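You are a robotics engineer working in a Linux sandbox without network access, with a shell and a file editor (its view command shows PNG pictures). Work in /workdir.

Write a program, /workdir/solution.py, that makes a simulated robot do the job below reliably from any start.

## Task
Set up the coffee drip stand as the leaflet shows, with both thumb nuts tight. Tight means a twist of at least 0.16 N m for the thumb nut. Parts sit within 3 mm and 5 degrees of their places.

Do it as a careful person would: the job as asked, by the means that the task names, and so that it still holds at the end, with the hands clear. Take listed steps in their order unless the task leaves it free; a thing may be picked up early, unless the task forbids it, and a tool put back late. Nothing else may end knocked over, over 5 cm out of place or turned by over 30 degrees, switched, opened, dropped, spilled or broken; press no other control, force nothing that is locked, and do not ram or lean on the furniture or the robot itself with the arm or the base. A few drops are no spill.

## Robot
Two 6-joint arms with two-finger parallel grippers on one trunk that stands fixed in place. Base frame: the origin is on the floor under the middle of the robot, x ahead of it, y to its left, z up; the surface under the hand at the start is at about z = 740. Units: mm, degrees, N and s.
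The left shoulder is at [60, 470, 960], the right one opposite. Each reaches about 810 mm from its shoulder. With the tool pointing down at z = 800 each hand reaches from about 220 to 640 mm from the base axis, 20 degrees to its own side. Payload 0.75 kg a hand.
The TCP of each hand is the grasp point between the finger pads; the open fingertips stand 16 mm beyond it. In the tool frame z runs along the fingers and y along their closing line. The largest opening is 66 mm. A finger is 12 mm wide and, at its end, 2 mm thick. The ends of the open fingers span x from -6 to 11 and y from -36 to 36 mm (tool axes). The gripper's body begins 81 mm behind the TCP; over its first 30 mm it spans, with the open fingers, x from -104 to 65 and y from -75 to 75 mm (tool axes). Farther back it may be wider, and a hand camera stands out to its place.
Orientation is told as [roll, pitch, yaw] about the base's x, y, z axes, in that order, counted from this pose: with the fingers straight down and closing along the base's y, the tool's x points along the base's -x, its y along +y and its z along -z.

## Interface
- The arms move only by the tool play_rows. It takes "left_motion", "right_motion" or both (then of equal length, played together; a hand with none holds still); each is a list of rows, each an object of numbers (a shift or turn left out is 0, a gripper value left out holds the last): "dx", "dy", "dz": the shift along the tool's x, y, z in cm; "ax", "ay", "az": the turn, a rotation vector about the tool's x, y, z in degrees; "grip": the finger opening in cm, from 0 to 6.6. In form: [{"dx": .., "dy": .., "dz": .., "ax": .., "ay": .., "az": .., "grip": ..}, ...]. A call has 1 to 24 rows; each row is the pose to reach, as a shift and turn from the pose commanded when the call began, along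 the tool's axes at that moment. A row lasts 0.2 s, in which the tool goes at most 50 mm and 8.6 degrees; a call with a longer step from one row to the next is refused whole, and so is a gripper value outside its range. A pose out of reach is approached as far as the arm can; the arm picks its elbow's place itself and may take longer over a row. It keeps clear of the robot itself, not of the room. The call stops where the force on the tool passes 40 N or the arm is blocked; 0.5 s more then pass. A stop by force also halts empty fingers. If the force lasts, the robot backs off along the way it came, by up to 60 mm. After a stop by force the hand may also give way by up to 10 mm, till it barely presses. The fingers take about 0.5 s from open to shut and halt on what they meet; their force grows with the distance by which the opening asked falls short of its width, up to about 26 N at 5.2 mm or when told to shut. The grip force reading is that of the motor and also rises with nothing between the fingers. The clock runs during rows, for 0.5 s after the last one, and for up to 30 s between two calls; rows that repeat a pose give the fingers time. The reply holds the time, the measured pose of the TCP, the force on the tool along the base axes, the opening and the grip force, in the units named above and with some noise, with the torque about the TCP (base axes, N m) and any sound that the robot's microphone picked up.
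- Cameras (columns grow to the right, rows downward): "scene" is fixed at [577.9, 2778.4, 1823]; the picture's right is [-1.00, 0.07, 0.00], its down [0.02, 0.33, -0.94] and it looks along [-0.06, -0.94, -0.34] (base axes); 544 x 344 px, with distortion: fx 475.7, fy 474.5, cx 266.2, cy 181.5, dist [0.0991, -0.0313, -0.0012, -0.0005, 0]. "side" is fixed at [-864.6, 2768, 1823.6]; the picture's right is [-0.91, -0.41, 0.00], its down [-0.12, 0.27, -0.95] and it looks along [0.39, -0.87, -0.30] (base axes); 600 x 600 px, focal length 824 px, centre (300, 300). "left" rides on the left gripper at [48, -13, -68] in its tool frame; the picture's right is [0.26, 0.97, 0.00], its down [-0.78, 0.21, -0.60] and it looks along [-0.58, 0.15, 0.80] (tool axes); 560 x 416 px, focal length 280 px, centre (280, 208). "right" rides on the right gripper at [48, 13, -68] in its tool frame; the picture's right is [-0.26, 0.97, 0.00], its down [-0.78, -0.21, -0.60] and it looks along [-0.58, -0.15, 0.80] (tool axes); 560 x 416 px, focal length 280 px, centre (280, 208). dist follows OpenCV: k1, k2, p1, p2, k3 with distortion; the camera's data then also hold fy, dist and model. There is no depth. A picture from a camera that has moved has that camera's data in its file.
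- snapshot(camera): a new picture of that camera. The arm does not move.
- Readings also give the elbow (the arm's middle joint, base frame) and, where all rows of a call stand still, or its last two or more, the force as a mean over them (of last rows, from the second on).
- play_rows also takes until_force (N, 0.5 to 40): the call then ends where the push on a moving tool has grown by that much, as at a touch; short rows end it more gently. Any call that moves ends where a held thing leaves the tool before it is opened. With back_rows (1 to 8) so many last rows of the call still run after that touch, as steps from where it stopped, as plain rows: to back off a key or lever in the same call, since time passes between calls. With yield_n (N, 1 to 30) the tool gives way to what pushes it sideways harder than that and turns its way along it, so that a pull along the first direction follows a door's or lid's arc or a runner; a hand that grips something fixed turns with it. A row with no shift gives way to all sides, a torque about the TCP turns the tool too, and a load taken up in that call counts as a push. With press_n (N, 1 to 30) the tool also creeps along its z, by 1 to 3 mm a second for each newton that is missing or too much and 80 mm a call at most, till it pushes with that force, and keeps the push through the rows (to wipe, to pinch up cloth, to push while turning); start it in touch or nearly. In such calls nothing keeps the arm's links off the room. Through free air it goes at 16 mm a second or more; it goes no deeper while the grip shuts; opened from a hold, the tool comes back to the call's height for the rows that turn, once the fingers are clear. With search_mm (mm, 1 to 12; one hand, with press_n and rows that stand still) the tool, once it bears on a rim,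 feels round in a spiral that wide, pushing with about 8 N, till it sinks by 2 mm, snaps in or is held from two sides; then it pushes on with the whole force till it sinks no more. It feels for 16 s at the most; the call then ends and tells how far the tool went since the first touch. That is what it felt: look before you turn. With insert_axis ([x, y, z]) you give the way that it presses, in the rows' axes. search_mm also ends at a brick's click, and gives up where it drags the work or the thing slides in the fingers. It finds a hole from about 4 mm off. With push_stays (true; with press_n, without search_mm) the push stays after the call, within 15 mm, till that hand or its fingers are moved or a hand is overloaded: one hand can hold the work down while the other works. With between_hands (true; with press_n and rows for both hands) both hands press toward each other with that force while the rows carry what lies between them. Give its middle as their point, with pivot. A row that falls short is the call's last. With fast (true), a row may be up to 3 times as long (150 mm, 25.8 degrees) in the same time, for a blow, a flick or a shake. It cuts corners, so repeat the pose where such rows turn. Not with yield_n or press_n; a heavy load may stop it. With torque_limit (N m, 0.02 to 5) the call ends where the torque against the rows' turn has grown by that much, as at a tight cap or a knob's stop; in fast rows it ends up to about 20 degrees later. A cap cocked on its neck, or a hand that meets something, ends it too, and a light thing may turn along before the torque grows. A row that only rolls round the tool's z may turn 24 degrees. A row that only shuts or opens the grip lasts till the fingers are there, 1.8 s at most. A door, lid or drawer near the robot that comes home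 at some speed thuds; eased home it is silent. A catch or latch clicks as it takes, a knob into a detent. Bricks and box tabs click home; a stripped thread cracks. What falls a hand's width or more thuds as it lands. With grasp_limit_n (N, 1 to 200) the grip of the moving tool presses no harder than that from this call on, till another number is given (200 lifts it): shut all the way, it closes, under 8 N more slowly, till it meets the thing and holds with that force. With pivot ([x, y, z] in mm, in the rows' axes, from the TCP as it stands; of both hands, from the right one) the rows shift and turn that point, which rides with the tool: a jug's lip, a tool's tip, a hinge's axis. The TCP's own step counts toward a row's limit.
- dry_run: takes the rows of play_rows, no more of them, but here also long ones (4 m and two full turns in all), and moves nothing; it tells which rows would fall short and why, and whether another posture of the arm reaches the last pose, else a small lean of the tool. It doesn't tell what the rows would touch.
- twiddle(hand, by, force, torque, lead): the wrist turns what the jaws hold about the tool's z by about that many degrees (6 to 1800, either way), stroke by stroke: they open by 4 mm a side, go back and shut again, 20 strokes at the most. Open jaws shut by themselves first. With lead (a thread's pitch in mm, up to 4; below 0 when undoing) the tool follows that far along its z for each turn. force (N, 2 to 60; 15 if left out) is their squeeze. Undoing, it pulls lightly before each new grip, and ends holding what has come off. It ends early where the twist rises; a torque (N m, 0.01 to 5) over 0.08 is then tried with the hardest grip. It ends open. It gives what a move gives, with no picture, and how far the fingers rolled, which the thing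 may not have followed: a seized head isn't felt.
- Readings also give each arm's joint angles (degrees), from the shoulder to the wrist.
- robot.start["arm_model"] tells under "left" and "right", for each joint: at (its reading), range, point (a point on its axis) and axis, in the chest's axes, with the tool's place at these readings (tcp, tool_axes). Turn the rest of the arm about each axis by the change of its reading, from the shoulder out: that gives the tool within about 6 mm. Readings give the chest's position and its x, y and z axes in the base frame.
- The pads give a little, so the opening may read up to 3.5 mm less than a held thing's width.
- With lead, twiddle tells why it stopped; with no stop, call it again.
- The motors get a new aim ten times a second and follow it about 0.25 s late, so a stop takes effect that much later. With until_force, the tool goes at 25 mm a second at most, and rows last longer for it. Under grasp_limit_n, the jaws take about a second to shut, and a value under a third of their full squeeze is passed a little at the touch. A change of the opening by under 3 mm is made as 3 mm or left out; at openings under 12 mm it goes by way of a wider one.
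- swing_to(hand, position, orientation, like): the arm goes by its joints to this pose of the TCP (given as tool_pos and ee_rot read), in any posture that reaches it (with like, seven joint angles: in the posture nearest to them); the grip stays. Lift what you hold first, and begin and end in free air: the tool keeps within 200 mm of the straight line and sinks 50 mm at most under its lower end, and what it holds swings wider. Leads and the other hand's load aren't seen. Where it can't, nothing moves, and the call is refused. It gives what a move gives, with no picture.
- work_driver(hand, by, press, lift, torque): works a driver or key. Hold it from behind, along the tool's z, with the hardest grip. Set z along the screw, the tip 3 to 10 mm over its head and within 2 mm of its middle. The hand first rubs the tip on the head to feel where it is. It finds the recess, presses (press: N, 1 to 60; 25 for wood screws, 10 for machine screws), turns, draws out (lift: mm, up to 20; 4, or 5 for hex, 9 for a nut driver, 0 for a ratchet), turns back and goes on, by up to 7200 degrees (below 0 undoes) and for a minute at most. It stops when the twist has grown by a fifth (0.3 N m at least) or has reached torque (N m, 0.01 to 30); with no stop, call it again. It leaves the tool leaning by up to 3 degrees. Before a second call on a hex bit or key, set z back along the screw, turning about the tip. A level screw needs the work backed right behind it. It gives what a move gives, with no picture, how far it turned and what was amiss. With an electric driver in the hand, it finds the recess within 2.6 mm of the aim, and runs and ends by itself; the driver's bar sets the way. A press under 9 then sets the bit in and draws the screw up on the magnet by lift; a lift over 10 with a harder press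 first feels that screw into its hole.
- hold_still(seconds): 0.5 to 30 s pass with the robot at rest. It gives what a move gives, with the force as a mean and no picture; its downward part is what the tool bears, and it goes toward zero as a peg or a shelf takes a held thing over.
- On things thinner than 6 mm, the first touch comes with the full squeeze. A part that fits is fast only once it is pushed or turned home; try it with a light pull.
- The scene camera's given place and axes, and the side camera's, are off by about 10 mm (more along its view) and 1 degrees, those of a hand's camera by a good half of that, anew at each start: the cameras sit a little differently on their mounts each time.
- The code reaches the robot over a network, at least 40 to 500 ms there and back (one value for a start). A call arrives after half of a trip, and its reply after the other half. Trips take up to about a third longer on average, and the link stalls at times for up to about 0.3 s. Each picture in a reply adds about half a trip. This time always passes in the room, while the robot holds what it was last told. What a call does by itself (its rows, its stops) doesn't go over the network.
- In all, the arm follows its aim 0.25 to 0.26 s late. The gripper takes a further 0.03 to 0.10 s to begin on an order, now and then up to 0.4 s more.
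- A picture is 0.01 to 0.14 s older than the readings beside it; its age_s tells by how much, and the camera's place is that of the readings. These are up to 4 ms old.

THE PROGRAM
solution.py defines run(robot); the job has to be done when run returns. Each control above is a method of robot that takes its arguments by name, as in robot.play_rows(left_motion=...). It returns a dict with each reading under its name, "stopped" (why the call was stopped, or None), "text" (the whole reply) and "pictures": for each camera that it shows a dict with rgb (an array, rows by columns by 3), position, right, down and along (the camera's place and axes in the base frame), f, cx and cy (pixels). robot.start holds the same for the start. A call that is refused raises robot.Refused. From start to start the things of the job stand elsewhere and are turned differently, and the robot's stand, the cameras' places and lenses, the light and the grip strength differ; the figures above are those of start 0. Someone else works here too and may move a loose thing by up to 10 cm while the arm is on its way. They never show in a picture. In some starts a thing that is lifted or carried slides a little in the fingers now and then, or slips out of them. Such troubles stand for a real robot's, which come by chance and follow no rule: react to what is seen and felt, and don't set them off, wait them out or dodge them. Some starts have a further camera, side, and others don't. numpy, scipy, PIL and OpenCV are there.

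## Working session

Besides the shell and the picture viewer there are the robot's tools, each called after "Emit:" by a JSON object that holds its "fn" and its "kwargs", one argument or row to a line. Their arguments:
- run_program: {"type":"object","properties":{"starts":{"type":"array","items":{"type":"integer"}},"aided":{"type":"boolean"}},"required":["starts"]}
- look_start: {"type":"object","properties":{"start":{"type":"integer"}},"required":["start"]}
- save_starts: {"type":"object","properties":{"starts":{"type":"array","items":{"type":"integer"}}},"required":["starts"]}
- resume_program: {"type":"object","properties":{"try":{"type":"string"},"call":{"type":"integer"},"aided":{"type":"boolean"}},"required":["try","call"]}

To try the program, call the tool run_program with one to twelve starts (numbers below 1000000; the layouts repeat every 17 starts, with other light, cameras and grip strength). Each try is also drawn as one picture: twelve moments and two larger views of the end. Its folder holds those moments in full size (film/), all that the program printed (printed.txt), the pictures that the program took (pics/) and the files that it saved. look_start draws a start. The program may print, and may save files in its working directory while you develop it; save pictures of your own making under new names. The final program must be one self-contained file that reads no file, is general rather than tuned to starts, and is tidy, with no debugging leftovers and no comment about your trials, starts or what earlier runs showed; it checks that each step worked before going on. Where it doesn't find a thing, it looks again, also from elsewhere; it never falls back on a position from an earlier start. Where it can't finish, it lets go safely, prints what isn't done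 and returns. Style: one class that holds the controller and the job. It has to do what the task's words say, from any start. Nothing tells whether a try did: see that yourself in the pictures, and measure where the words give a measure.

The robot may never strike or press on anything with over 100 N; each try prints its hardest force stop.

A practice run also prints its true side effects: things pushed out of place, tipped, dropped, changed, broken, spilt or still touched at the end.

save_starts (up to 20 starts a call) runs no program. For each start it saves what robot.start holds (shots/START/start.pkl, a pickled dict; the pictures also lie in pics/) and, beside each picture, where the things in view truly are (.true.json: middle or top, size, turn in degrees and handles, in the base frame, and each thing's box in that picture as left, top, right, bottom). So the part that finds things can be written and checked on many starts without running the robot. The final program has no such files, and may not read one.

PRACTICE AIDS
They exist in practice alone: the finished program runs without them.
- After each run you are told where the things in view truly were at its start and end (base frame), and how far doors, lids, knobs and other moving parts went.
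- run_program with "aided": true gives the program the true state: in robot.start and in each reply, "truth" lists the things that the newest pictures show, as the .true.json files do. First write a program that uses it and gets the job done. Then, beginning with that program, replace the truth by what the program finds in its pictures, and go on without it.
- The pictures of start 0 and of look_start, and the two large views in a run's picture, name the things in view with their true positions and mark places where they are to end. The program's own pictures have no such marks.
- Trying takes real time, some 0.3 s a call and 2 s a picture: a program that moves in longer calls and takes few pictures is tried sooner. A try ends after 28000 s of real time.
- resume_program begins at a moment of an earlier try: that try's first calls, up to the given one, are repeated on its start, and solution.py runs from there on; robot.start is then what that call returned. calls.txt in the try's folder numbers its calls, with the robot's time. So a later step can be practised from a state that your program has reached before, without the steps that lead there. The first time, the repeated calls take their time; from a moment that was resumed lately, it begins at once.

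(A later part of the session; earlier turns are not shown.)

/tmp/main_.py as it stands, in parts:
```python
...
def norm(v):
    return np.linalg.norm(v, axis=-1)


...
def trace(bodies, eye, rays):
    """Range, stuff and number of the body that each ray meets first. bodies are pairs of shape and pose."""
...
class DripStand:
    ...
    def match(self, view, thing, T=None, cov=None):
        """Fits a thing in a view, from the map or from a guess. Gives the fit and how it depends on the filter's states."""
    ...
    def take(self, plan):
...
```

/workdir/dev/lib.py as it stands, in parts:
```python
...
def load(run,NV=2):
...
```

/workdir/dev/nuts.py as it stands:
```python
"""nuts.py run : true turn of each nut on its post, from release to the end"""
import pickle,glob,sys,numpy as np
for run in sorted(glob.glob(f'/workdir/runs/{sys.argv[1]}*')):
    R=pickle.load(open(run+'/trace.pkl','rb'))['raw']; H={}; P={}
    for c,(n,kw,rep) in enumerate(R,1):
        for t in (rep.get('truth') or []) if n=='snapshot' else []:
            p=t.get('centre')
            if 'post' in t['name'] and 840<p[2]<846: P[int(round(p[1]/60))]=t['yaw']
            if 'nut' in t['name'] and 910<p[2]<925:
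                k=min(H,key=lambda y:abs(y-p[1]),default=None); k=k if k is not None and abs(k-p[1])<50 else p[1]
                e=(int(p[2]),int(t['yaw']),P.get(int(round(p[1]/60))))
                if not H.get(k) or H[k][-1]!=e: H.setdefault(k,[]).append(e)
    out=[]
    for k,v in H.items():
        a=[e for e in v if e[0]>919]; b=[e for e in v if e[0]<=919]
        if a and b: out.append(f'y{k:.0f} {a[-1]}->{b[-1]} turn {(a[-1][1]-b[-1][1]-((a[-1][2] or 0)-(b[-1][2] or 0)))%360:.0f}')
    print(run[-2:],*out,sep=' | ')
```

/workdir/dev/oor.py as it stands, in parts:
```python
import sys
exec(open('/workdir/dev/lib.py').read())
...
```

View /workdir/v/a.png

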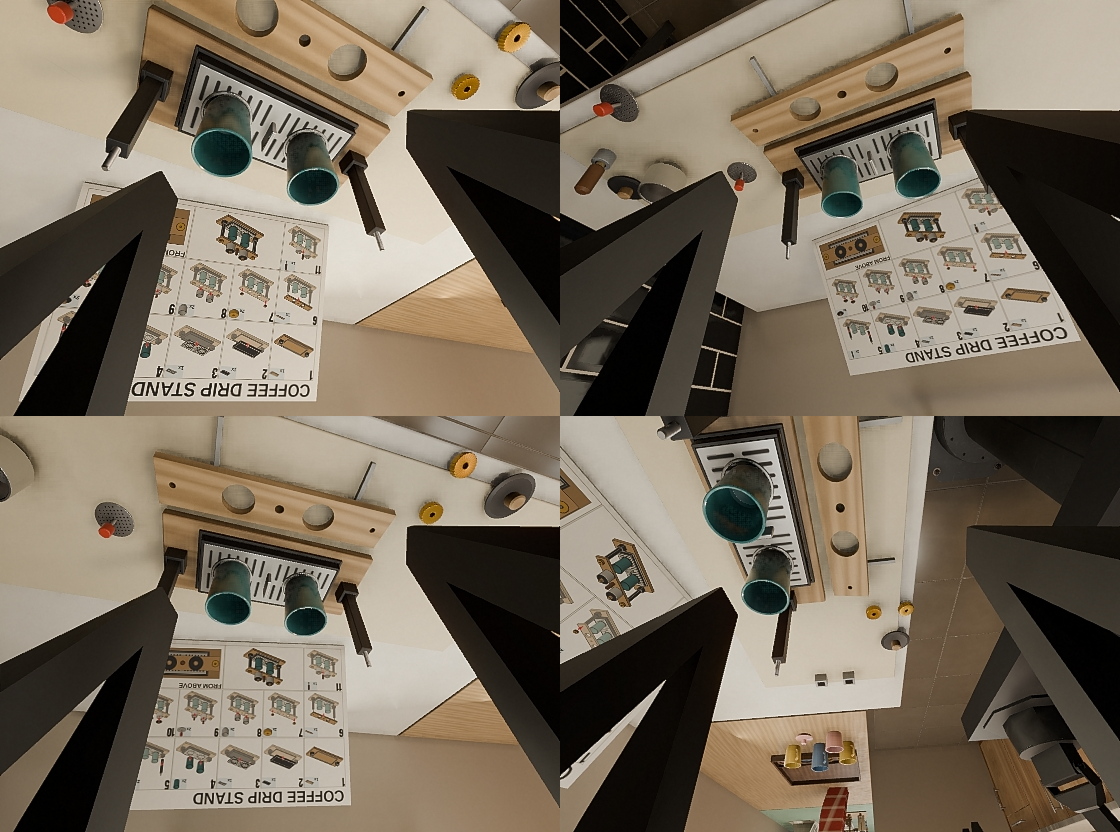

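```bash
cd /workdir && awk '$1>=60 && $1<=235' runs/021_start91/log.txt | cut -c1-185 | grep -v 'settle\|vantage\|adopt' | head -110
```

```text
  62   130   look l base:0.71 
  62   130   EXAMINE nut [407.8 149.1 749.2] tilt 35
  65   134   look l base:0.72 
  68   137   look l base:0.74 
  71   141   look l base:0.68 
  71   141   SOUGHT nut missing 1->0 cpu 4
  71   141 STATE pan
  71   141 cpu 43 wall 267
  71   141   plan cpu 0.3
  71   141 TAKE pan left  cost 9.3 at [679.4 257.6 747.9] tilt 0 grip [-43.6  -0.5  14.6] rel 15 lean 15 heading -90
  75   152   look l base:0.58 ?pan:0.91 
  78   156   FOLLOWED pan 0.02 [11.1  8.2 -1.1  5.1 -1.1  1.5]
  78   156   look l base:0.70 ?pan:0.47 
  83   164   grip 0 -> 0.0 f17.9 moved [ 0.4  2.8 -0.1]
  83   164 SETBACK RuntimeError('the fingers missed the pan')
  84   165   grip 13 -> 13.0 f0.0 moved [0.3 0.2 0.2]
  86   168   grip 66 -> 66.1 f0.1 moved [-0.1 -0.   0. ]
  86   168   plan cpu 0.3
  86   168 TAKE pan left  cost 9.0 at [691.9 267.2 744.6] tilt 5 grip [-43.6  19.5  14.6] rel 8 lean 7 heading -89
  89   172   FOLLOWED pan 0.51 [17.3 14.3  2.2 -2.   3.9 -2.8]
  89   172   look l base:0.65 ?pan:0.80 
  89   172 SETBACK RuntimeError('the grip on the pan is blocked')
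  90   174   grip 26 -> 25.9 f0.1 moved [0.1 0.3 1.8]
  91   174   grip 66 -> 66.1 f0.1 moved [0. 0. 0.]
  91   174   plan cpu 0.7
  91   174 TAKE pan left SKEW cost 15.9 at [709.2 281.7 746.9] tilt 1 grip [-43.5 -40.4  14.8] rel 30 lean 30 heading -77
  94   179   look l base:0.72 ?pan:0.76 
  97   184   look l base:0.73 ?pan:0.84 
  99   186   grip 0 -> 2.3 f22.8 moved [0.4 0.1 0.1]
 100   188 PUT pan left [465.4 -33.7 767.7] STAGED
 102   189   look l base:0.62 *pan:0.50 | hand pan [ 10.7  -8.9  -6.4  -7.4  -0.3 -12.9] | off [231.2 327.   -5.7] tilt 0.4 sd 1.51
 106   197   look l base:0.69 *pan:0.69 | hand pan [ 11.   -9.   -6.8  -7.2   0.  -13.1] | off [ 1.6  0.8 16.5] tilt 0.1 sd 1.52
 108   200   rub 0 [ 0.4 -0.7  2.2 -0.1 -0.3  0.1] F [1.1, 0.2, -2.0] | off [ 0.5 -0.7 -0.2] tilt 0.4 sd 1.52
 109   201   grip 13 -> 13.5 f0.4 moved [-0.6 -0.1 -0.3]
 110   203   end off [-0. -1. -0.] tilt 0.0
 110   203   plan cpu 0.4
 110   203 TAKE pan right  cost 1.9 at [465.4 -34.7 767.7] tilt 0 grip [-43.6 -20.8  16.4] rel 38 lean 37 heading 90
 114   215   look r base:0.58 ?pan:0.69 
 117   218   look r base:0.72 ?pan:0.57 
 120   222   grip 0 -> 2.3 f22.7 moved [-0.1 -0.2 -0.2]
 121   223 PUT pan right [608.  -34.  765.9] 
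 123   224   look r base:0.72 *pan:0.48 | hand pan [-1.3  1.5  0.5 -1.7 -0.1 -1.1] | off [-145.6   -0.3    9.8] tilt 1.4 sd 1.80
 127   230   look r base:0.84 *pan:0.47 | hand pan [-1.9  1.8  0.8 -2.4 -0.8 -1. ] | off [ 0.2  0.6 19.8] tilt 0.8 sd 1.55
 130   238   look l base:0.66 *pan:0.39 | hand pan [-1.9  1.8  0.8 -2.4 -0.8 -1. ] | off [ 0.8  1.1 21. ] tilt 0.8 sd 1.53
 133   242   look l base:0.70 *pan:0.42 | hand pan [-2.6  2.2  0.  -2.8 -1.3 -0.2] | off [ 0.2  1.3 22.6] tilt 1.7 sd 0.45
 136   247   rub 0 [ 0.6  2.   5.4  0.5 -0.5  0.4] F [8.2, 3.8, 4.6] | off [0.6 2.5 3.6] tilt 0.7 sd 0.45
 138   254   rub 1.5 [ 1.9  1.8  5.7  0.4 -0.6  0.6] F [2.8, 1.9, -0.1] | off [1.8 2.5 3.9] tilt 0.7 sd 0.51
 140   260   rub 3.0 [ 0.2  2.   5.4  0.4 -0.4  0.7] F [8.3, 3.5, 6.3] | off [0.1 2.7 3.4] tilt 0.6 sd 0.71
 142   267   rub 4.5 [-0.3  2.2  5.4  0.3 -0.2  0.4] F [-7.4, -3.5, 0.3] | off [-0.4  2.6  3.2] tilt 0.4 sd 1.01
 145   270   look r base:0.84 *pan:0.60 | hand pan [-2.9  2.5 -0.3 -3.5 -1.6  0.5] | off [-0.8  3.1 20.2] tilt 1.0 sd 2.27
 148   274   look l base:0.66 *pan:0.37 | hand pan [-2.8  2.5 -0.3 -3.5 -1.6  0.5] | off [-0.6  2.7 20.9] tilt 0.9 sd 1.95
 151   279   look l base:0.71 *pan:0.37 | hand pan [-2.9  2.5 -0.2 -3.5 -1.6  0.5] | off [-0.9  2.7 21. ] tilt 0.9 sd 1.94
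 156   286   rub 0 [-0.2  1.8  6.2  0.5 -0.3  0.4] F [-6.6, -3.9, 2.7] | off [-0.3  2.3  4.2] tilt 0.6 sd 1.94
 158   292   rub 1.5 [ 0.7  1.8  6.4  0.4 -0.5  0.3] F [-9.2, -4.7, 1.8] | off [0.7 2.2 4.5] tilt 0.6 sd 1.96
 160   299   rub 3.0 [-0.2  2.   5.8  0.3 -0.4  0.6] F [-9.2, -4.9, 4.0] | off [-0.4  2.6  3.8] tilt 0.5 sd 2.02
 162   306   rub 4.5 [-0.6  2.4  5.8  0.6 -0.3  0.3] F [-8.8, -4.2, 1.7] | off [-0.6  2.8  3.8] tilt 0.7 sd 2.15
 165   308   look r base:0.72 *pan:0.45 | hand pan [-2.8  1.9 -1.1 -3.  -1.6  1.1] | off [-1.7  2.  18.7] tilt 0.5 sd 2.74
 168   313   look l base:0.80 *pan:0.39 | hand pan [-2.9  1.9 -1.1 -3.  -1.6  1.1] | off [-1.8  1.4 18.7] tilt 0.5 sd 2.47
 171   318   look l base:0.55 *pan:0.48 | hand pan [-1.   0.5 -1.  -2.1 -1.1  1.3] | off [-0.4 -0.  17.5] tilt 0.8 sd 0.51
 176   324   rub 0 [ 1.2  1.1  4.9  0.5 -0.   0. ] F [-1.6, -1.7, 4.3] | off [1.2 1.3 2.6] tilt 0.5 sd 0.50
 178   331   rub 1.5 [ 0.9  1.2  5.   0.4 -0.  -0. ] F [2.1, 1.3, 1.9] | off [0.9 1.4 2.7] tilt 0.4 sd 0.56
 180   338   rub 3.0 [ 0.9  1.3  4.6  0.5 -0.2  0.1] F [7.7, 2.9, 5.2] | off [0.8 1.6 2.5] tilt 0.5 sd 0.74
 182   345   rub 4.5 [ 0.9  1.3  4.6  0.5 -0.2  0.1] F [8.0, 4.5, 5.3] | off [0.9 1.6 2.4] tilt 0.5 sd 1.04
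 183   346   end off [ 1.1 -0.  19.4] tilt 0.3
 183   346 SETBACK RuntimeError('the pan does not go in')
 184   347   grip 66 -> 66.1 f0.1 moved [ 0.  -0.   0.1]
 184   347 PUT pan right [465.3  11.4 767.4] STAGED
 186   348   look r base:0.84 brid:0.48 *pan:0.52 | hand pan [-1.1  0.5 -1.3 -2.1 -0.8  1.2] | off [144.3 -43.8  18.4] tilt 0.1 sd 1.92
 191   360   look r base:0.60 *pan:0.68 | hand pan [-1.1  1.  -1.9 -2.4 -0.6  1.6] | off [-1.  -1.1 14.2] tilt 0.8 sd 1.98
 193   362   rub 0 [ 1.3  1.   5.5  0.4 -0.4  0.1] F [-1.7, 0.0, 0.4] | off [1.4 1.2 3.5] tilt 0.6 sd 1.98
 194   363   grip 13 -> 13.3 f0.0 moved [ 0.  -0.1  0. ]
 195   365   end off [1.6 1.  0.1] tilt 0.0
 195   365   FORGET nut [403.3 148.9 745.2] misfits 4
 199   375   look l base:0.71 
 199   375   EXAMINE nut [407.1 149.1 750.3] tilt 38
 202   380   look l base:0.65 
 205   384   look l base:0.72 
 208   389   look l base:0.54 
 208   389   SOUGHT nut missing 1->0 cpu 4
 208   389   plan cpu 0.3
 208   389 TAKE pan right  cost 2.4 at [467.4  12.4 767.6] tilt 0 grip [  0.5 -96.9  14.7] rel 22 lean 23 heading -0
 212   401   look r base:0.58 ?pan:0.50 
 215   404   look r base:0.69 ?pan:0.41 
 218   408   grip 0 -> 2.3 f23.2 moved [ 0.2 -0.   0.2]
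 219   409 PUT pan right [608.7 -32.6 765.9] 
 221   410   look r base:0.25 *pan:0.46 | hand pan [ 0.1 -0.7 -0.1  0.  -0.1 -0.1] | off [-144.    42.3    8.2] tilt 0.6 sd 1.38
 225   417   look r base:0.41 *pan:0.43 | hand pan [ 0.2 -1.   0.5  0.4 -0.1 -0.1] | off [-0.8 -1.6 16.4] tilt 0.6 sd 1.22
 229   425   look l base:0.72 *pan:0.65 | hand pan [ 0.3 -0.9  0.4  0.5 -0.  -0.2] | off [-0.6 -1.3 18.3] tilt 0.7 sd 0.39
 232   432   look l base:0.63 *pan:0.42 | hand pan [ 0.3 -0.9  0.4  0.5  0.  -0.2] | off [-0.3 -1.  19.3] tilt 0.7 sd 0.32
```

```bash
cd /workdir && awk '$1>=590 && $1<=606' runs/021_start91/log.txt | cut -c1-185 ; echo; awk '$1>=735 && $1<=830' runs/021_start97/log.txt | cut -c1-175 | grep -v 'settle' | head -70; python3 dev/nuts.py 021 | cut -c1-200
```

```text
 592  1075   look r base:0.62 ?brid:0.62 
 593  1078   settle 1 [ 1.7 -0.4 -0.1]
 595  1079   look r base:0.64 ?brid:0.62 
 599  1084   settle 4 [ 1.9 -3.4  4.2]
 600  1085   STOP stopped in row 1 (right hand): the force on the tool passed its limit at 40 N (the readings are from after the stop); the commanded pose is now the measured one | t: 1
 601  1086 SETBACK RuntimeError('the right arm was stopped: stopped in row 1 (right hand): the force on the tool passed its limit at 40 N (the readings are from after the stop); the com
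 602  1087   grip 66 -> 66.1 f0.1 moved [0. 0. 0.]
 603  1088   grip 66 -> 66.1 f0.0 moved [0.2 0.1 0.4]
 604  1090   plan cpu 1.0
 604  1090 TAKE bridge right  cost 15.0 at [465.9 -33.5 755.5] tilt 0 grip [  0.  -91.1   3.8] rel 45 lean 45 heading 90

 735  1731   grip 0 -> 26.5 f23.0 moved [0.3 1.  0.1]
 737  1737   grip 40 -> 39.8 f0.2 moved [-0.5  0.4  0.3]
 738  1740   STROKE 60.0 (False,) [ 0.3 -0.9  0. ]
 739  1741   grip 0 -> 26.5 f22.9 moved [-0.  -0.2  0.1]
 741  1746   grip 40 -> 39.4 f0.2 moved [-0.1 -0.5  0. ]
 742  1749   STROKE 60.0 (False,) [ 0.3 -0.9  0. ]
 743  1751   grip 0 -> 26.5 f23.2 moved [-0.  -0.1  0.1]
 744  1753   STOP stopped in row 4 (left hand): the torque grew by the amount asked; the commanded pose is now the measured one | t: 1753.1 left_tool_pos: [557.1, 142.8, 927.7
 746  1756   grip 40 -> 39.4 f0.1 moved [ 2.5 -0.8  4.6]
 747  1758   STROKE 24.0 (True,) [ 0.3 -0.9  0. ]
 750  1763   grip 0 -> 26.9 f23.0 moved [0.3 0.3 0.3]
 752  1769   grip 40 -> 39.8 f0.0 moved [ 0.4 -1.   1.2]
 753  1772   STROKE 59.0 (False,) [ 0.3 -0.9  0. ]
 755  1775   grip 0 -> 26.9 f22.7 moved [0.2 0.4 0.3]
 757  1781   grip 40 -> 40.2 f0.1 moved [0.5 0.1 0.5]
 758  1784   STROKE 60.0 (False,) [ 0.3 -0.9  0. ]
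 759  1785   grip 0 -> 26.9 f22.8 moved [0.2 0.4 0.2]
 760  1788   STOP stopped in row 5 (left hand): the torque grew by the amount asked; the commanded pose is now the measured one | t: 1787.5 left_tool_pos: [555.1, 142.1, 928.1
 762  1790   grip 40 -> 39.4 f0.0 moved [ 2.9 -1.3  5.7]
 763  1792   STROKE 21.0 (True,) [ 0.3 -0.9  0. ]
 765  1796   grip 0 -> 26.9 f23.1 moved [0.1 1.1 0.1]
 767  1802   grip 40 -> 39.4 f0.1 moved [ 1.6 -2.4  4.5]
 768  1805   STROKE 59.0 (False,) [ 0.3 -0.9  0. ]
 770  1808   grip 0 -> 26.5 f22.6 moved [-0.7 -1.2  0.7]
 771  1812   STOP stopped in row 7 (left hand): the held thing left the tool; the commanded pose is now the measured one | t: 1811.7 left_tool_pos: [550.4, 137.1, 924.8] left_
 772  1813 SETBACK RuntimeError('the left arm was stopped: stopped in row 7 (left hand): the held thing left the tool; the commanded pose is now the measured one')
 773  1814   grip 13 -> 12.5 f0.0 moved [-3.2 -5.8  1.6]
 775  1818   grip 66 -> 65.9 f0.1 moved [0. 0. 0.]
 778  1823   look l ?nut:0.71 
 782  1829   look l ?nut:0.80 
 784  1833   grip 0 -> 26.9 f22.7 moved [ 0.3 -0.  -0.1]
 785  1836   STOP stopped in row 7 (left hand): the torque grew by the amount asked; the commanded pose is now the measured one | t: 1836.2 left_tool_pos: [562.6, 142.5, 923.7
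 787  1839   grip 40 -> 39.4 f0.2 moved [ 1.2 -0.3  2.1]
 788  1841   STROKE 39.0 (True,) [ 0.3 -0.9  0.1]
 791  1845   look l ?nut:0.71 
 793  1847   look r  
 793  1847 STATE cup
 793  1847 cpu 110 wall 3321
 793  1847   plan cpu 0.5
 793  1847 TAKE cup right  cost 5.0 at [ 556.6 -185.9  748.3] tilt 0 grip [-6.4  1.7 39.5] rel 52 lean 53 heading 75
 798  1862   look r base:0.59 ?cup:0.55 
 801  1867   look r base:0.55 ?cup:0.68 
 803  1872   grip 0 -> 54.2 f23.5 moved [0.4 0.7 0.5]
 804  1874 PUT cup right [565.4  60.6 892.2] 
 806  1876   look r base:0.57 brid:0.70 *cup:0.54 | hand cup [-1.2  0.1  0.4 -0.1 -0.5  0.1] | off [  -6.2 -246.2 -118.4] tilt 0.1 sd 0.91
 811  1889   look r brid:0.65 *cup:0.44 | hand cup [-1.9 -0.   1.   0.1 -1.9  0. ] | off [-0.6  1.6 29.1] tilt 1.5 sd 0.75
 811  1889   vantage 0.75->0.43 cpu 0.9 [ 524.8  174.3 1021.3]
 814  1898   look l base:0.71 brid:0.73 *cup:0.42 | hand cup [-1.8  0.   1.  -0.  -1.7  0. ] | off [-0.4  1.  30.1] tilt 1.3 sd 0.50
 814  1898   vantage 0.50->0.36 cpu 1.1 [568.3 146.  991. ]
 817  1904   look l base:0.69 brid:0.82 *cup:0.30 | hand cup [-1.8  0.   1.  -0.  -1.7  0. ] | off [-0.4  1.1 30.7] tilt 1.4 sd 0.49
 820  1911   rub 0 [ 0.4  0.3 -4.7 -0.1 -0.   0.1] F [10.7, 11.6, 0.3] | off [0.4 0.3 3.3] tilt 0.1 sd 0.49
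 821  1912   rub 0 [ 1.4  0.8  2.7  0.7 -0.3 -0.1] F [8.7, 10.6, 1.8] | off [1.6 1.4 0.2] tilt 0.8 sd 0.49
 823  1915   grip 62 -> 62.4 f0.1 moved [-0.3 -0.4 -1. ]
 826  1919   look r brid:0.90 ?cup:0.36 
 828  1922   look l base:0.71 brid:0.64 ?cup:0.49 
 829  1928   vantage 1.18->0.50 cpu 0.6 [544.3  21.  962.3]
00
01 | y-115 (922, 94, -1.0)->(915, -48, -3.0) turn 140 | y145 (922, -60, 0.0)->(915, -164, -2.0) turn 102
85 | y-115 (922, 56, -90.0)->(915, -66, -93.0) turn 119 | y145 (922, -39, 0.0)->(915, -153, -2.0) turn 112
86 | y145 (922, -148, 0.0)->(915, 93, -2.0) turn 117 | y-115 (922, -150, -90.0)->(915, 87, -93.0) turn 120
87
89 | y45 (922, -60, -90.0)->(915, -180, -92.0) turn 118 | y-215 (922, 120, 0.0)->(915, 5, -2.0) turn 113
91 | y-164 (922, -34, -180.0)->(915, -153, 177.0) turn 116 | y96 (922, -153, 1.0)->(915, 28, -2.0) turn 176
93 | y95 (922, 43, 0.0)->(915, -80, -2.0) turn 121 | y-165 (922, -166, -1.0)->(915, 78, -2.0) turn 115
95 | y95 (920, -162, 0.0)->(915, -162, -2.0) turn 358 | y-165 (922, -50, 90.0)->(915, -169, 88.0) turn 117
96 | y-5 (922, -148, -90.0)->(915, 53, -90.0) turn 159 | y-265 (922, 82, -180.0)->(915, -36, 177.0) turn 115
97 | y-115 (922, -175, 0.0)->(915, 45, -2.0) turn 138 | y145 (922, 13, -180.0)->(915, 143, 178.0) turn 228
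99 | y-165 (922, -127, 0.0)->(915, 117, -2.0) turn 114 | y95 (922, 64, 0.0)->(915, -57, -2.0) turn 119
```

```bash
cd /workdir && cat > dev/strokes.py <<'E'
import sys,re,glob,pickle
for d in sorted(glob.glob(f'/workdir/runs/{sys.argv[1]}*')):
    RAW=pickle.load(open(d+'/trace.pkl','rb'))['raw']; tot=0; out=[]; last=0; 
    for l in open(d+'/log.txt'):
        m=re.match(r' *(\d+) +\d+ +STROKE (-?[\d.]+) \((\w+)',l)
        if m:
            c=int(m[1])
            if c-last>18 and tot: print(d[-3:],*out); tot=0; out=[]
            last=c; tot+=float(m[2]); k=max(k for k in range(c) if 'torque_limit' in RAW[k][1]); name='left' if 'left_motion' in RAW[k][1] else 'right'
            if m[3]=='True' or out: out.append(f"{'' if out else f'{name[0]} f{RAW[k][2][name+chr(95)+chr(102)+chr(105)+chr(110)+chr(103)+chr(101)+chr(114)+chr(95)+chr(102)+chr(111)+chr(114)+chr(99)+chr(101)]:.0f} {tot:.0f}:'}{float(m[2]):.0f}{'!' if m[3]=='True' else ''}({RAW[k][2][name+'_ft_torque'][2]:.2f})")
    if tot: print(d[-3:],*out)
E
sed -i "s/name+chr(95).*chr(101)\]/name+FF]/; s/^import sys/FF='_finger_force'\nimport sys/" dev/strokes.py; python3 dev/strokes.py 021; python3 dev/strokes.py 019
```

```text
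101 r f33 2317:8!(-0.26) 8!(-0.23)
101 l f33 2279:118!(-0.23) 2!(-0.07)
t85 r f33 2277:29!(-0.15) 4!(-0.36)
t85 l f33 2271:22!(-0.24) 10!(-0.19)
t86 l f33 2294:15!(-0.08) 15!(-0.06) 105(-0.01) 105(0.14) 105(-0.09) 105(0.13) 105(0.07) 105(-0.01) 105(0.12) 105(-0.07) 105(0.05) 105(0.13) 105(0.14) 105(0.14) 105(0.14) 105(0.09) 105(0.10) 105(0.10) 105(-0.13) 105(0.08) 105(0.14) 105(-0.04) 105(0.12) 71!(-0.11) 60(0.04) 18!(-0.30)
t89 r f31 2288:39!(-0.08) 10!(-0.16)
t89 l f31 2297:49!(-0.11) 17!(-0.17)
t91 l f23 2550:32!(-0.16) 33!(-0.18) 59(0.38) 59(0.24) 59(0.06) 37!(-0.11) 40!(-0.11) 105(0.10) 105(0.13) 105(0.02) 105(-0.09) 105(0.04) 105(0.08) 105(0.12) 105(0.12) 105(-0.01) 105(0.13) 105(0.14) 105(0.09) 104(-0.08) 105(0.06) 105(0.09) 105(0.10) 105(0.03) 105(0.11) 105(0.05) 105(0.05) 105(0.08) 94!(-0.33) 3!(-0.42)
t93 r f30 2292:42!(-0.28) 14!(-0.12)
t93 l f29 2280:120!(-0.30) 60(-0.04) 6!(-0.43)
t95 r f28 2283:33!(-0.17) 5!(-0.17)
t95 l f28 2291:134!(-0.10) 30!(-0.14) 1!(-0.13)
t96 r f27 2294:45!(-0.07) 58!(-0.07) 25!(-0.20) 150(0.04) 149(0.04) 150(0.06) 150(0.06) 150(0.05) 149(0.01) 150(0.07) 150(0.02) 150(0.03) 150(-0.01) 150(0.03) 150(-0.02) 150(0.06) 150(0.07) 150(0.02) 32!(-0.19) 5!(-0.27)
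t97 r f23 2460:46!(-0.07) 20!(-0.15)
t97 l f23 2342:62!(-0.15) 60(-0.04) 60(0.05) 24!(-0.20) 59(0.11) 60(0.05) 21!(-0.21) 59(0.02)
t97 l f23 39:39!(-0.04)
t99 r f34 2277:28!(-0.12) 3!(-0.37) 135(0.13) 135(0.19) 135(0.14) 134(0.17) 135(-0.06) 135(0.13) 135(0.14) 134(0.11) 135(0.09) 135(0.13) 134(-0.11) 135(-0.05) 135(-0.08) 135(0.10) 135(0.13) 135(0.12) 120!(-0.44) 13!(-0.35)
t51 l f33 2284:38!(-0.15) 8!(-0.26)
t51 r f33 2274:24!(-0.19) 4!(-0.10)
t52 l f23 2341:61!(-0.12) 3!(-0.03) 105(0.06) 105(0.11) 105(0.09) 105(0.16) 105(0.13) 105(0.03) 105(0.15) 105(0.18) 105(0.13) 105(0.14) 105(0.09) 105(0.10) 105(-0.03) 105(0.11) 105(0.12) 105(-0.06) 105(0.08) 105(0.09) 105(0.11) 105(0.07) 105(-0.06) 98!(-0.20) 40!(-0.04) 39!(-0.06) 70!(-0.04) 105(0.32) 41!(-0.23) 104(0.39) 16!(-0.13) 16!(-0.12)
t53 r f25 2467:37!(-0.28) 43!(-0.12) 43!(-0.14) 44!(-0.08) 44!(-0.09)
t53 l f24 2276:72!(-0.28) 17!(-0.29)
t57 l f26 2278:29!(-0.08) 90(0.42) 35!(-0.13) 90(0.15) 23!(-0.08) 90(0.29) 34!(-0.09) 36!(-0.13) 33!(-0.07) 35!(-0.08) 90(-0.07) 39!(-0.09) 40!(-0.11) 42!(-0.04) 42!(-0.11)
t57 l f26 24:24!(-0.09) 20!(-0.09) 24!(-0.05) 23!(-0.12) 90(0.08) 89(0.39) 46!(-0.05) 34!(-0.09)
t60 r f24 2280:31!(-0.09) 6!(-0.32)
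t60 l f25 2274:115!(-0.38) 2!(-0.13)
t61 l f33 2315:24!(-0.32) 35!(-0.18) 5!(-0.28) 150(0.02) 150(0.07) 150(0.06) 150(0.02) 149(0.05) 150(0.00) 150(0.04) 150(0.07) 150(0.03) 150(0.03) 150(0.02) 150(0.04) 150(0.00) 150(0.07) 150(0.05) 19!(-0.23) 3!(-0.21)
t62 r f34 2286:37!(-0.14) 9!(-0.18)
t62 r f33 2296:46!(-0.11) 17!(-0.19)
t67 r f20 2433:18!(-0.22) 19!(-0.17)
t67 l f20 2557:39!(-0.29) 119(0.05) 15!(-0.07) 120(-0.08) 15!(-0.23) 120(0.28) 24!(-0.25) 60!(-0.01) 3!(-0.15)
```

```bash
cd /workdir && cat dev/nuts.py; cat > dev/nutlog.py <<'E'
import sys,glob,pickle
d=glob.glob(f'/workdir/runs/{sys.argv[1]}*')[0]; RAW=pickle.load(open(d+'/trace.pkl','rb'))['raw']; last={}
for c,(n,kw,rep) in enumerate(RAW,1):
    T=rep.get('truth') or []
    if n!='snapshot': continue
    for t in T:
        if 'nut' in t['name'] and 905<t['centre'][2]<935:
            key=t['centre'][1]>float(sys.argv[2]); v=(t['centre'],t['yaw'],t['tilt'],[p['yaw'] for p in T if 'post' in p['name'] and abs(p['centre'][1]-t['centre'][1])<10],[p['yaw'] for p in T if 'bridge' in p['name']])
            if last.get(key,[0]*3)[:3]!=v[:3]: print(c,int(key),*v)
            last[key]=v
E
python3 dev/nutlog.py 021_start101 15; grep -n 'PUT nut\|STROKE\|grip 3[0-9] ->' runs/021_start101/log.txt | cut -c1-100 | awk 'NR<9 || NR>50' | head -40; python3 dev/nutlog.py 021_start97 15;  python3 dev/nutlog.py 021_start91 -35
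```

```text
"""nuts.py run : true turn of each nut on its post, from release to the end"""
import pickle,glob,sys,numpy as np
for run in sorted(glob.glob(f'/workdir/runs/{sys.argv[1]}*')):
    R=pickle.load(open(run+'/trace.pkl','rb'))['raw']; H={}; P={}
    for c,(n,kw,rep) in enumerate(R,1):
        for t in (rep.get('truth') or []) if n=='snapshot' else []:
            p=t.get('centre')
            if 'post' in t['name'] and 840<p[2]<846: P[int(round(p[1]/60))]=t['yaw']
            if 'nut' in t['name'] and 910<p[2]<925:
                k=min(H,key=lambda y:abs(y-p[1]),default=None); k=k if k is not None and abs(k-p[1])<50 else p[1]
                e=(int(p[2]),int(t['yaw']),P.get(int(round(p[1]/60))))
                if not H.get(k) or H[k][-1]!=e: H.setdefault(k,[]).append(e)
    out=[]
    for k,v in H.items():
        a=[e for e in v if e[0]>919]; b=[e for e in v if e[0]<=919]
        if a and b: out.append(f'y{k:.0f} {a[-1]}->{b[-1]} turn {(a[-1][1]-b[-1][1]-((a[-1][2] or 0)-(b[-1][2] or 0)))%360:.0f}')
    print(run[-2:],*out,sep=' | ')
383 0 [560.0, -115.0, 922.0] 94.0 0 [-1.0] [-90.0]
414 1 [560.0, 145.0, 922.0] -60.0 0 [0.0] [-90.0]
539 0 [560.0, -115.0, 915.0] -51.0 0 [-3.0] [-90.0]
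646 1 [560.0, 144.0, 916.0] -164.0 0 [-2.0] [-90.0]
646 0 [560.0, -115.0, 915.0] -48.0 0 [-3.0] [-90.0]
706 1 [560.0, 144.0, 915.0] -164.0 0 [-2.0] [-90.0]
250: 360   668 PUT nut left [ 564.4 -110.4  914.3] 
261: 380   712   grip 34 -> 34.5 f0.0 moved [ 0.  -0.3 -0.2]
272: 396   739 PUT nut left [562.3 149.7 914.6] 
281: 411   764   grip 35 -> 34.8 f0.0 moved [-0.   0.   0.5]
292: 432   798   STROKE 105.0 (False,) [ 0.1 -0.2  6.1]
296: 437   810   STROKE 105.0 (False,) [ 0.1 -0.2  5.8]
300: 441   822   STROKE 105.0 (False,) [ 0.1 -0.2  5.5]
304: 446   834   STROKE 105.0 (False,) [ 0.1 -0.2  5.2]
487 0 [560.0, -115.0, 922.0] -175.0 0 [0.0] [-90.0]
516 1 [560.0, 145.0, 922.0] 14.0 0 [-180.0] [-90.0]
635 1 [560.0, 143.0, 922.0] 13.0 1 [-180.0] [-90.0]
635 0 [560.0, -115.0, 915.0] 26.0 0 [-3.0] [-90.0]
778 1 [567.0, 145.0, 916.0] 143.0 1 [177.0] [-91.0]
778 0 [563.0, -114.0, 916.0] 45.0 1 [-3.0] [-91.0]
791 1 [563.0, 145.0, 916.0] 143.0 1 [177.0] [-91.0]
791 0 [559.0, -114.0, 915.0] 45.0 1 [-3.0] [-91.0]
826 1 [564.0, 145.0, 915.0] 143.0 0 [178.0] [-91.0]
826 0 [561.0, -114.0, 915.0] 45.0 0 [-2.0] [-91.0]
840 1 [565.0, 145.0, 915.0] 143.0 0 [178.0] [-91.0]
788 0 [612.0, -164.0, 922.0] -33.0 0 [-179.0] [-90.0]
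837 1 [611.0, 96.0, 922.0] -153.0 0 [1.0] [-90.0]
1020 0 [612.0, -163.0, 922.0] -34.0 0 [-180.0] [-90.0]
1020 1 [612.0, 96.0, 915.0] 25.0 0 [-2.0] [-90.0]
1133 0 [612.0, -164.0, 916.0] -153.0 0 [177.0] [-90.0]
1133 1 [612.0, 96.0, 915.0] 28.0 0 [-2.0] [-90.0]
1152 0 [612.0, -164.0, 915.0] -153.0 0 [177.0] [-90.0]
```

```bash
cd /workdir && grep -h SOUND runs/021*/log.txt | cut -c12-140 | sort | uniq -c | sort -rn | head; cat > dev/seated.py <<'E'
"""seated.py run : true offsets of the seated parts from the posts' frame, at their last sighting"""
import pickle,glob,sys,numpy as np
Zs={'drip pan':775,'drip grid':788,'coffee beaker':821,'stand post':843,'stand bridge':902,'thumb nut':915,'filter cup':921,'press disc':930,'filter lid':957,'coffee brush':917}
Ys={'coffee beaker':52,'stand post':130,'thumb nut':130,'filter cup':52,'press disc':52,'filter lid':52}
for run in sorted(glob.glob(f'/workdir/runs/{sys.argv[1]}*')):
    R=pickle.load(open(run+'/trace.pkl','rb'))['raw']; H={}
    b=pickle.load(open(run+'/before_pan.pkl','rb'))['board'][:2,3]
    for c,(n,kw,rep) in enumerate(R,1):
        for t in (rep.get('truth') or []) if n=='snapshot' else []:
            p=np.array(t.get('centre',[0,0,0])); nm=t['name']
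            if nm in Zs and abs(p[2]-Zs[nm])<3 and abs(p[0]-b[0])<20 and abs(p[1]-b[1])<150:
                k=(nm,np.sign(p[1]-b[1]) if nm in Ys else 0); H.setdefault(k,[])
                if not H[k] or (H[k][-1][1]!=p).any(): H[k].append((c,p))
    if ('stand post',1) not in H or ('stand post',-1) not in H: continue
    A,B=H['stand post',1][-1][1][:2],H['stand post',-1][-1][1][:2]; o=(A+B)/2; ey=(A-B)/np.linalg.norm(A-B); M=np.array([[ey[1],-ey[0]],ey])
    print(run[-3:],o,*[f"{k[0].split()[1][:4]}{'+-'[k[1]<0] if k[1] else ''}({x:.0f},{y:.0f})" for k,v in H.items() if k[0] not in('stand post','thumb nut') for x,y in [M@(v[-1][1][:2]-o)-[0,k[1]*Ys.get(k[0],0)]]])
    if len(sys.argv)>2:
        for k,v in H.items():
            if sys.argv[2] in k[0]: print('   ',k,*[f'{c}:{p[:2]}' for c,p in v])
E
sed -i "s/'+-'\[k\[1\]<0\]/'+-'[int(k[1]<0)]/" dev/seated.py; python3 dev/seated.py 021; python3 dev/seated.py 021_start89 beaker; grep -n -A28 'PUT beaker' runs/021_start89/log.txt | cut -c1-170 | grep 'rub\|end off\|settle\|grip\|PUT'
```

```text
      5   SOUND ['heard: thud']
      1   SOUND ['heard: thud, thud, thud']
      1   SOUND ['heard: thud, thud']
100 [510. -35.] pan(0,0) grid(1,0) beak-(1,1) beak+(1,0) brid(1,1) cup+(0,0) cup-(1,0) disc+(0,1) disc-(1,0) lid+(1,0) lid-(1,0) brus(1,2)
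101 [560.   14.5] pan(1,0) grid(0,2) beak-(0,0) beak+(0,0) brid(-1,-0) cup-(0,0) cup+(-1,-0) disc-(-1,-0) disc+(-1,-0) lid-(-1,0) lid+(-1,0) brus(-1,-0)
t85 [460.  15.] pan(1,1) grid(1,1) beak-(1,0) beak+(2,0) brid(0,-1) cup+(1,0) cup-(1,0) disc+(1,0) disc-(1,0) lid+(1,0) lid-(2,0)
t86 [560.  15.] pan(-1,0) grid(-1,0) beak-(0,0) beak+(-1,0) brid(0,0) cup+(0,1) cup-(0,1) disc-(0,1) disc+(1,0) lid+(0,0) lid-(-1,0) brus(1,1)
t87 [560. -35.] pan(1,1) grid(1,1) beak-(0,2) beak+(1,1)
t89 [510.5 -84.5] pan(1,0) grid(2,0) beak-(2,-1) beak+(1,0) brid(-0,1) cup+(-0,-0) cup-(-1,1) disc+(1,-1) disc-(0,0) lid+(-0,-0) lid-(-1,-0) brus(1,0)
t91 [612. -34.] pan(1,-1) grid(1,0) beak-(1,0) beak+(0,1) brid(0,0) cup+(0,0) cup-(0,-1) disc+(-1,-1) disc-(0,-2) lid+(0,1) lid-(1,-1) brus(0,0)
t93 [510. -35.] pan(0,-1) grid(1,0) beak-(2,-1) beak+(1,0) brid(0,1) cup+(0,1) cup-(1,0) disc+(0,1) disc-(0,0) lid+(1,1) lid-(0,0) brus(0,0)
t95 [510. -35.] pan(0,0) grid(0,1) beak-(0,0) beak+(0,1) brid(0,0) cup+(0,0) cup-(0,0) disc+(0,1) disc-(1,1) lid+(0,0) lid-(1,0) brus(0,0)
t96 [ 510. -135.] pan(0,1) grid(0,1) beak+(-1,1) beak-(0,2) brid(1,-1) cup-(1,0) cup+(1,0) disc+(0,-1) disc-(2,0) lid+(1,-1) lid-(1,-1) brus(1,0)
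t97 [563.   15.5] pan(0,-0) grid(-0,0) beak-(1,-0) beak+(-1,0) brid(0,-0) cup+(0,-0) cup-(-0,-1) disc+(1,1) disc-(-0,-1) lid-(-1,-2) lid+(0,1) brus(1,1)
t99 [511. -35.] pan(0,1) grid(0,0) beak-(0,0) beak+(0,-1) brid(0,1) cup+(-1,0) cup-(0,0) disc+(0,1) disc-(1,0) lid+(0,0) lid-(0,0) brus(1,2)
t89 [510.5 -84.5] pan(1,0) grid(2,0) beak-(2,-1) beak+(1,0) brid(-0,1) cup+(-0,-0) cup-(-1,1) disc+(1,-1) disc-(0,0) lid+(-0,-0) lid-(-1,-0) brus(1,0)
    ('coffee beaker', np.float64(-1.0)) 245:[ 513. -137.]
    ('coffee beaker', np.float64(1.0)) 278:[511. -32.]
153: 222   382 PUT beaker right [ 516.9 -141.7  784. ] 
155- 227   392   settle 1 [1.2 1.1 2.1]
162- 236   411   settle 1 [-0.5  1.3  0.1]
163- 237   413   rub 0 [ 1.2  0.5  3.3  0.3 -0.1 -0.1] F [1.4, 1.1, -1.2] | off [1.3 0.8 0.8] tilt 0.3 sd 0.37
164- 241   417   settle 4 [0.9 0.4 2. ]
165- 242   418   grip 60 -> 60.5 f0.1 moved [ 1.3 -0.1 -0.1]
168- 247   423   end off [ 1.3 -0.9 -0.8] tilt 0.3
170- 247   423 TAKE beaker left  cost 0.8 at [503.8 237.8 747.8] tilt 0 grip [-3.1  3.1 51.3] rel 30 lean 30 heading 46
172- 253   439   settle 1 [ 0.1  0.  -1.1]
174- 257   443   settle 2 [-0.1  0.7 -0.9]
175- 258   445   grip 0 -> 53.5 f31.3 moved [ 0.1 -0.4  0.2]
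176: 259   446 PUT beaker left [517.9 -37.6 784.1] 
178- 264   455   settle 1 [ 0.2  0.6 -0.8]
182- 271   467   settle 2 [ 0.5 -0.1 -1.3]
183- 272   468   rub 0 [ 0.6 -1.6  1.3 -0.2 -0.1 -0.1] F [2.7, -4.6, -0.7] | off [ 0.7 -1.9 -1.2] tilt 0.3 sd 0.30
184- 274   471   settle 2 [ 0.7 -0.1  2.7]
185- 275   473   grip 62 -> 61.5 f0.0 moved [-1.2  1.2 -3.4]
190- 284   487   end off [-1.4  0.4 -0.6] tilt 0.2
194- 284   487 TAKE post left  cost 4.4 at [505.4 310.7 747.9] tilt 0 grip [-0.  -0.8 80. ] rel -8 lean 8 heading -1
196- 288   498   settle 1 [ 0.3  0.  -0.1]
198- 292   502   settle 2 [0.8 0.2 1. ]
199- 293   503   grip 0 -> 15.2 f30.7 moved [-0.   0.   0.1]
200- 294   505 PUT post left [431.5  24.  748. ] STAGED
202- 298   512   settle 1 [ 0.6 -0.   2.5]
```

```bash
cd /workdir && python3 - <<'E'
import glob,re,numpy as np
out=[]
for f in sorted(glob.glob('runs/0[12][19]*/log.txt')):
    L=open(f).read().split('\n'); take=''
    for i,l in enumerate(L[:-3]):
        if 'TAKE' in l: take=l; n=0
        if take and 'settle' in l and 'grip 0' in L[i+1]+L[i+1]*0 :
            v=np.array(re.search(r'\[(.*)\]',l)[1].split(),float); out.append((np.linalg.norm(v),f[5:17],l[:50],take[12:70],L[i+1][12:40],L[i+2][12:50])); take=''
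out.sort(reverse=True); print(len(out),np.percentile([o[0] for o in out],[50,90,97]))
for o in out[:12]: print(*o[1:])
E
grep -n "RESTS" src/*.py | head -3; sed -n 1,45p src/d_finding.py; cat dev/t6.py | head -50
```

```text
436 [0.81240384 1.32087465 1.80386988]
019_start57/  368   768   settle 4 [ 2.3 -3.3  4.1] AKE bridge right  cost 12.9 at [465.4 -33.2 755.3] tilt 0   grip 0 -> 57.5 f26.1 moved  UT bridge right [607.6 -32.4 895.6] 
021_start91/  614  1102   settle 4 [ 1.4 -2.2  4.3] AKE bridge right  cost 15.0 at [465.9 -33.5 755.5] tilt 0   grip 0 -> 57.4 f23.3 moved  UT bridge right [608.8 -32.4 896. ] 
019_start52/  409   789   settle 4 [ 2.8 -2.   2.1] AKE nut left  cost 0.5 at [361.6 258.4 740.8] tilt 9 grip   grip 0 -> 27.1 f23.0 moved  UT nut left [560.6 148.1 914.3] 
021_start99/  156   358   settle 4 [-0.8  0.5 -3.9] AKE beaker left  cost 1.7 at [648.5 225.6 745. ] tilt 16 g  grip 0 -> 52.8 f33.2 moved  UT beaker left [516.3 -81.9 783.9] 
019_start67/  214   386   settle 4 [ 2.3 -0.1  2.4] AKE post left  cost 5.3 at [546.3 420.2 747.9] tilt 0 grip  grip 0 -> 15.4 f19.8 moved  UT post left [482.1  48.  748. ] STAGE
019_start51/  398   834   settle 4 [ 2.7 -1.8  0.6] AKE nut left  cost 0.0 at [315.8 426.5 747.9] tilt 0 grip   grip 0 -> 26.8 f32.7 moved  UT nut left [465.6 142.9 914.5] 
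019_start61/  327   711   settle 4 [-0.9 -0.9 -2.6] AKE post right  cost 0.1 at [410.1   3.2 748. ] tilt 0 gri  grip 0 -> 15.2 f33.5 moved  UT post right [ 506.1 -168.9  765.9] 
021_start91/  367   682   settle 4 [ 0.4 -0.4 -2.6] AKE beaker right  cost 7.6 at [451.8 165.4 747.2] tilt 2 g  grip 0 -> 54.2 f22.9 moved  UT beaker right [607.5 -84.7 784.1] 
019_start63/   66   147   settle 4 [-1.3  0.4 -2.2] AKE pan left  cost 2.1 at [693.4 317.5 749. ] tilt 0 grip   grip 0 -> 2.2 f33.3 moved [ UT pan left [561.9   9.4 765.9] 
019_start52/   78   168   settle 4 [-1.3  0.2 -1.6] AKE pan left  cost 1.2 at [672.7 368.5 747.8] tilt 0 grip   grip 0 -> 2.4 f23.3 moved [ UT pan left [561.5  17.9 765.9] 
019_start66/  116   197   settle 4 [0.5 1.9 0.2] AKE pan left  cost 0.8 at [597.3 323.6 748.2] tilt 1 grip   grip 0 -> 2.3 f24.2 moved [ UT pan left [507.8 -33.1 765.9] 
019_start57/  316   656   settle 4 [-1.5  1.  -0.5] AKE post right  cost 1.1 at [522.2  58.6 747.5] tilt 0 gri  grip 0 -> 15.3 f25.9 moved  UT post right [ 608.4 -162.9  765.8] 
src/d_finding.py:7:RESTS = dict(beaker=(85.7, 180), cup=(90, 180), disc=(115.8, 180), lid=(139.9, 180), nut=(42.4, 90, 180), brush=(90,), post=(90,))
src/i_survey.py:44:        tilts = (0, 18, *RESTS[kind]) if kind in RESTS else (0, 10, 25) if self.base else (0,)
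src/i_survey.py:181:        miss = min((rest * DEG - tilt for rest in (0, *RESTS.get(thing.kind, ()))), key=abs)
# ---------------------------------------------------------------- finding parts by colour

BOARD_Z = 748.
BOARD, COUNTER_EDGE = np.array([[-190, -430], [130, 430]]), -215
CELL = 2.
# The tilts at which parts come to rest.
RESTS = dict(beaker=(85.7, 180), cup=(90, 180), disc=(115.8, 180), lid=(139.9, 180), nut=(42.4, 90, 180), brush=(90,), post=(90,))


def make_guise(colour, heights, extent, key=None):
    """How a part may show: its tell-tale colour, the heights and half the extent of that, and how far up the part's axis it lies."""
    return Record(colour=colour, heights=heights, extent=extent, key=key or np.mean(heights))


# Each kind as it shows standing, and fallen over.
GUISES = dict(
    base=[make_guise('warm', [18], (59, 149))], bridge=[make_guise('warm', [18], (29, 148), 10)],
    pan=[make_guise('dark', [9], (45, 98))], grid=[make_guise('steel', [14], (41, 94))], nut=[make_guise('brass', [12], 13, 9)],
    beaker=[make_guise('teal', [65], 26), make_guise('teal', [40], 28, 45)],
    cup=[make_guise('steel', [35, 55], 26), make_guise('steel', [40], 26, 35)],
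    disc=[make_guise('red', [33], 8), make_guise('red', [9], 8, 30)],
    lid=[make_guise('dark', [9], 28), make_guise('dark', [20], 25, 5)],
    post=[make_guise('dark', [40, 80, 120], 8), make_guise('dark', [10], (8, 65), 65)],
    brush=[make_guise('brown', [45, 70], 9), make_guise('brown', [11], (9, 24), 54)])


def colour_cue(tones, name, pattern=0):
    """How much each pixel looks like a named colour, from 0 to 1."""
    light, redness, yellowness = np.moveaxis(tones, -1, 0)
    warmth = redness + yellowness / 2
    return dict(warm=ramp(warmth, .15, .23) * ramp(light, .15, .3), brass=ramp(yellowness, .2, .5) * ramp(redness, .55, .45),
                teal=ramp(redness, -.02, -.22), red=ramp(redness, .4, .55), brown=ramp(warmth, .32, .5) * ramp(light, .55, .45),
                dark=ramp(light, .58, .44) * ramp(np.abs(redness), .27, .18),
                steel=np.maximum(ramp(light, .75, .55), pattern) * ramp(warmth, .25, .19))[name]


def lattice(columns, rows):
    return np.indices((columns, rows)).T.reshape(-1, 2)


def mosaic(views, cues, weights, region, height):
    """The mean of the cues over all views, laid onto a level plane."""
    size = tuple(np.int32((region[1] - region[0]) / CELL))
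    total = 0
    for view, cue, weight in zip(views, cues, weights):
exec(open('/workdir/dev/lib.py').read())
def fake(s):
    L=pickle.load(open(f'/workdir/runs/008_start17/log.pkl','rb'))
    class R: start=L[0][2]
    j=DripStand(R); j.base=j.add_thing('base',pose([*BASES[s%17],748]),spread(1,1)); j.board=j.base.pose
    for t in layout(s):
        T=true_pose(t); c=np.array(t['centre'],float)
        if t['tilt']:
            r=c[:2]-BASES[s%17]-BOARD.mean(0); over=np.abs(r)-(BOARD[1]-BOARD.mean(0)); k=over.argmax(); out=np.eye(3)[k]*np.sign(r[k])
            R_=Rotation.from_rotvec(np.cross(UP,out)*t['tilt']*DEG).as_matrix()@T[:3,:3]; T=pose(c-R_[:,2]*SHAPES[t['kind']].high[2]/2,R_)
        j.add_thing(t['kind'],T,spread(1,1))
        if t['kind'] in HOLDERS: j.add_thing(HOLDERS[t['kind']],T,spread(1,1))
    rng=np.random.default_rng(s)
    for a in j.arms: a.errors[:6]=rng.standard_normal(6)*[1,.4,.4,2.5,2.5,2.5]*DEG*(s>16)
    for a in j.arms: a.q=j.joints_for(a,hand_pose([300,400*a.side,1060]))
    return j
if __name__=='__main__':
  for s in [int(a) for a in sys.argv[1:]] or range(17):
    j=fake(s); t0=time.time(); out=[]
    for t in j.shut_in():
        p=j.plans_aside(t)[0]; out.append(f'aside {t.kind} {p.cost:.0f}')
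        if np.isfinite(p.cost): t.pose=j.seat_pose(p.seat)
    for kind in STEPS:
        seats=j.seats_for(kind)
        for _ in range(6):
            if all(x.part for x in seats): break
            try:
                p=j.plan(kind,[x for x in seats if not x.part])
                if not np.isfinite(p.cost): raise RuntimeError('')
            except RuntimeError as e:
                out.append('!!'+kind+str(e)[:8]); t=[t for t in j.parts(kind) if not t.placed]
                for a,x in zip(t,[x for x in seats if not x.part]): a.pose=j.seat_pose(x); a.placed=True; x.part=a
                break
            t=p.thing; out.append(f"{t.kind[:4]}{p.arm.name[0].upper()}{p.cost:.0f}/{(180-tilt_of(p.grip)/DEG)*np.sign(1e-6-p.grip[2,0]):.0f}"+('~' if norm(delta(p.grip,p.held))>.01 else '')+('' if p.seat.final else '>'))
            t.pose=j.seat_pose(p.seat)
            if p.seat.final: t.placed=True; p.seat.part=t
        if kind=='nut':
            for x in seats:
                if x.part:
                    x.place=x.place-RUN*UP
                    try: a,g=j.strokes_for(x.part,x); out.append(f'[{a.name[0]}{(len(g)-1)*7.5:.0f}/{180-tilt_of(g[0])/DEG:.0f}]')
                    except RuntimeError: out.append('!!screw')
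    print(s,f'{time.time()-t0:.0f}s',*out,flush=True)
```

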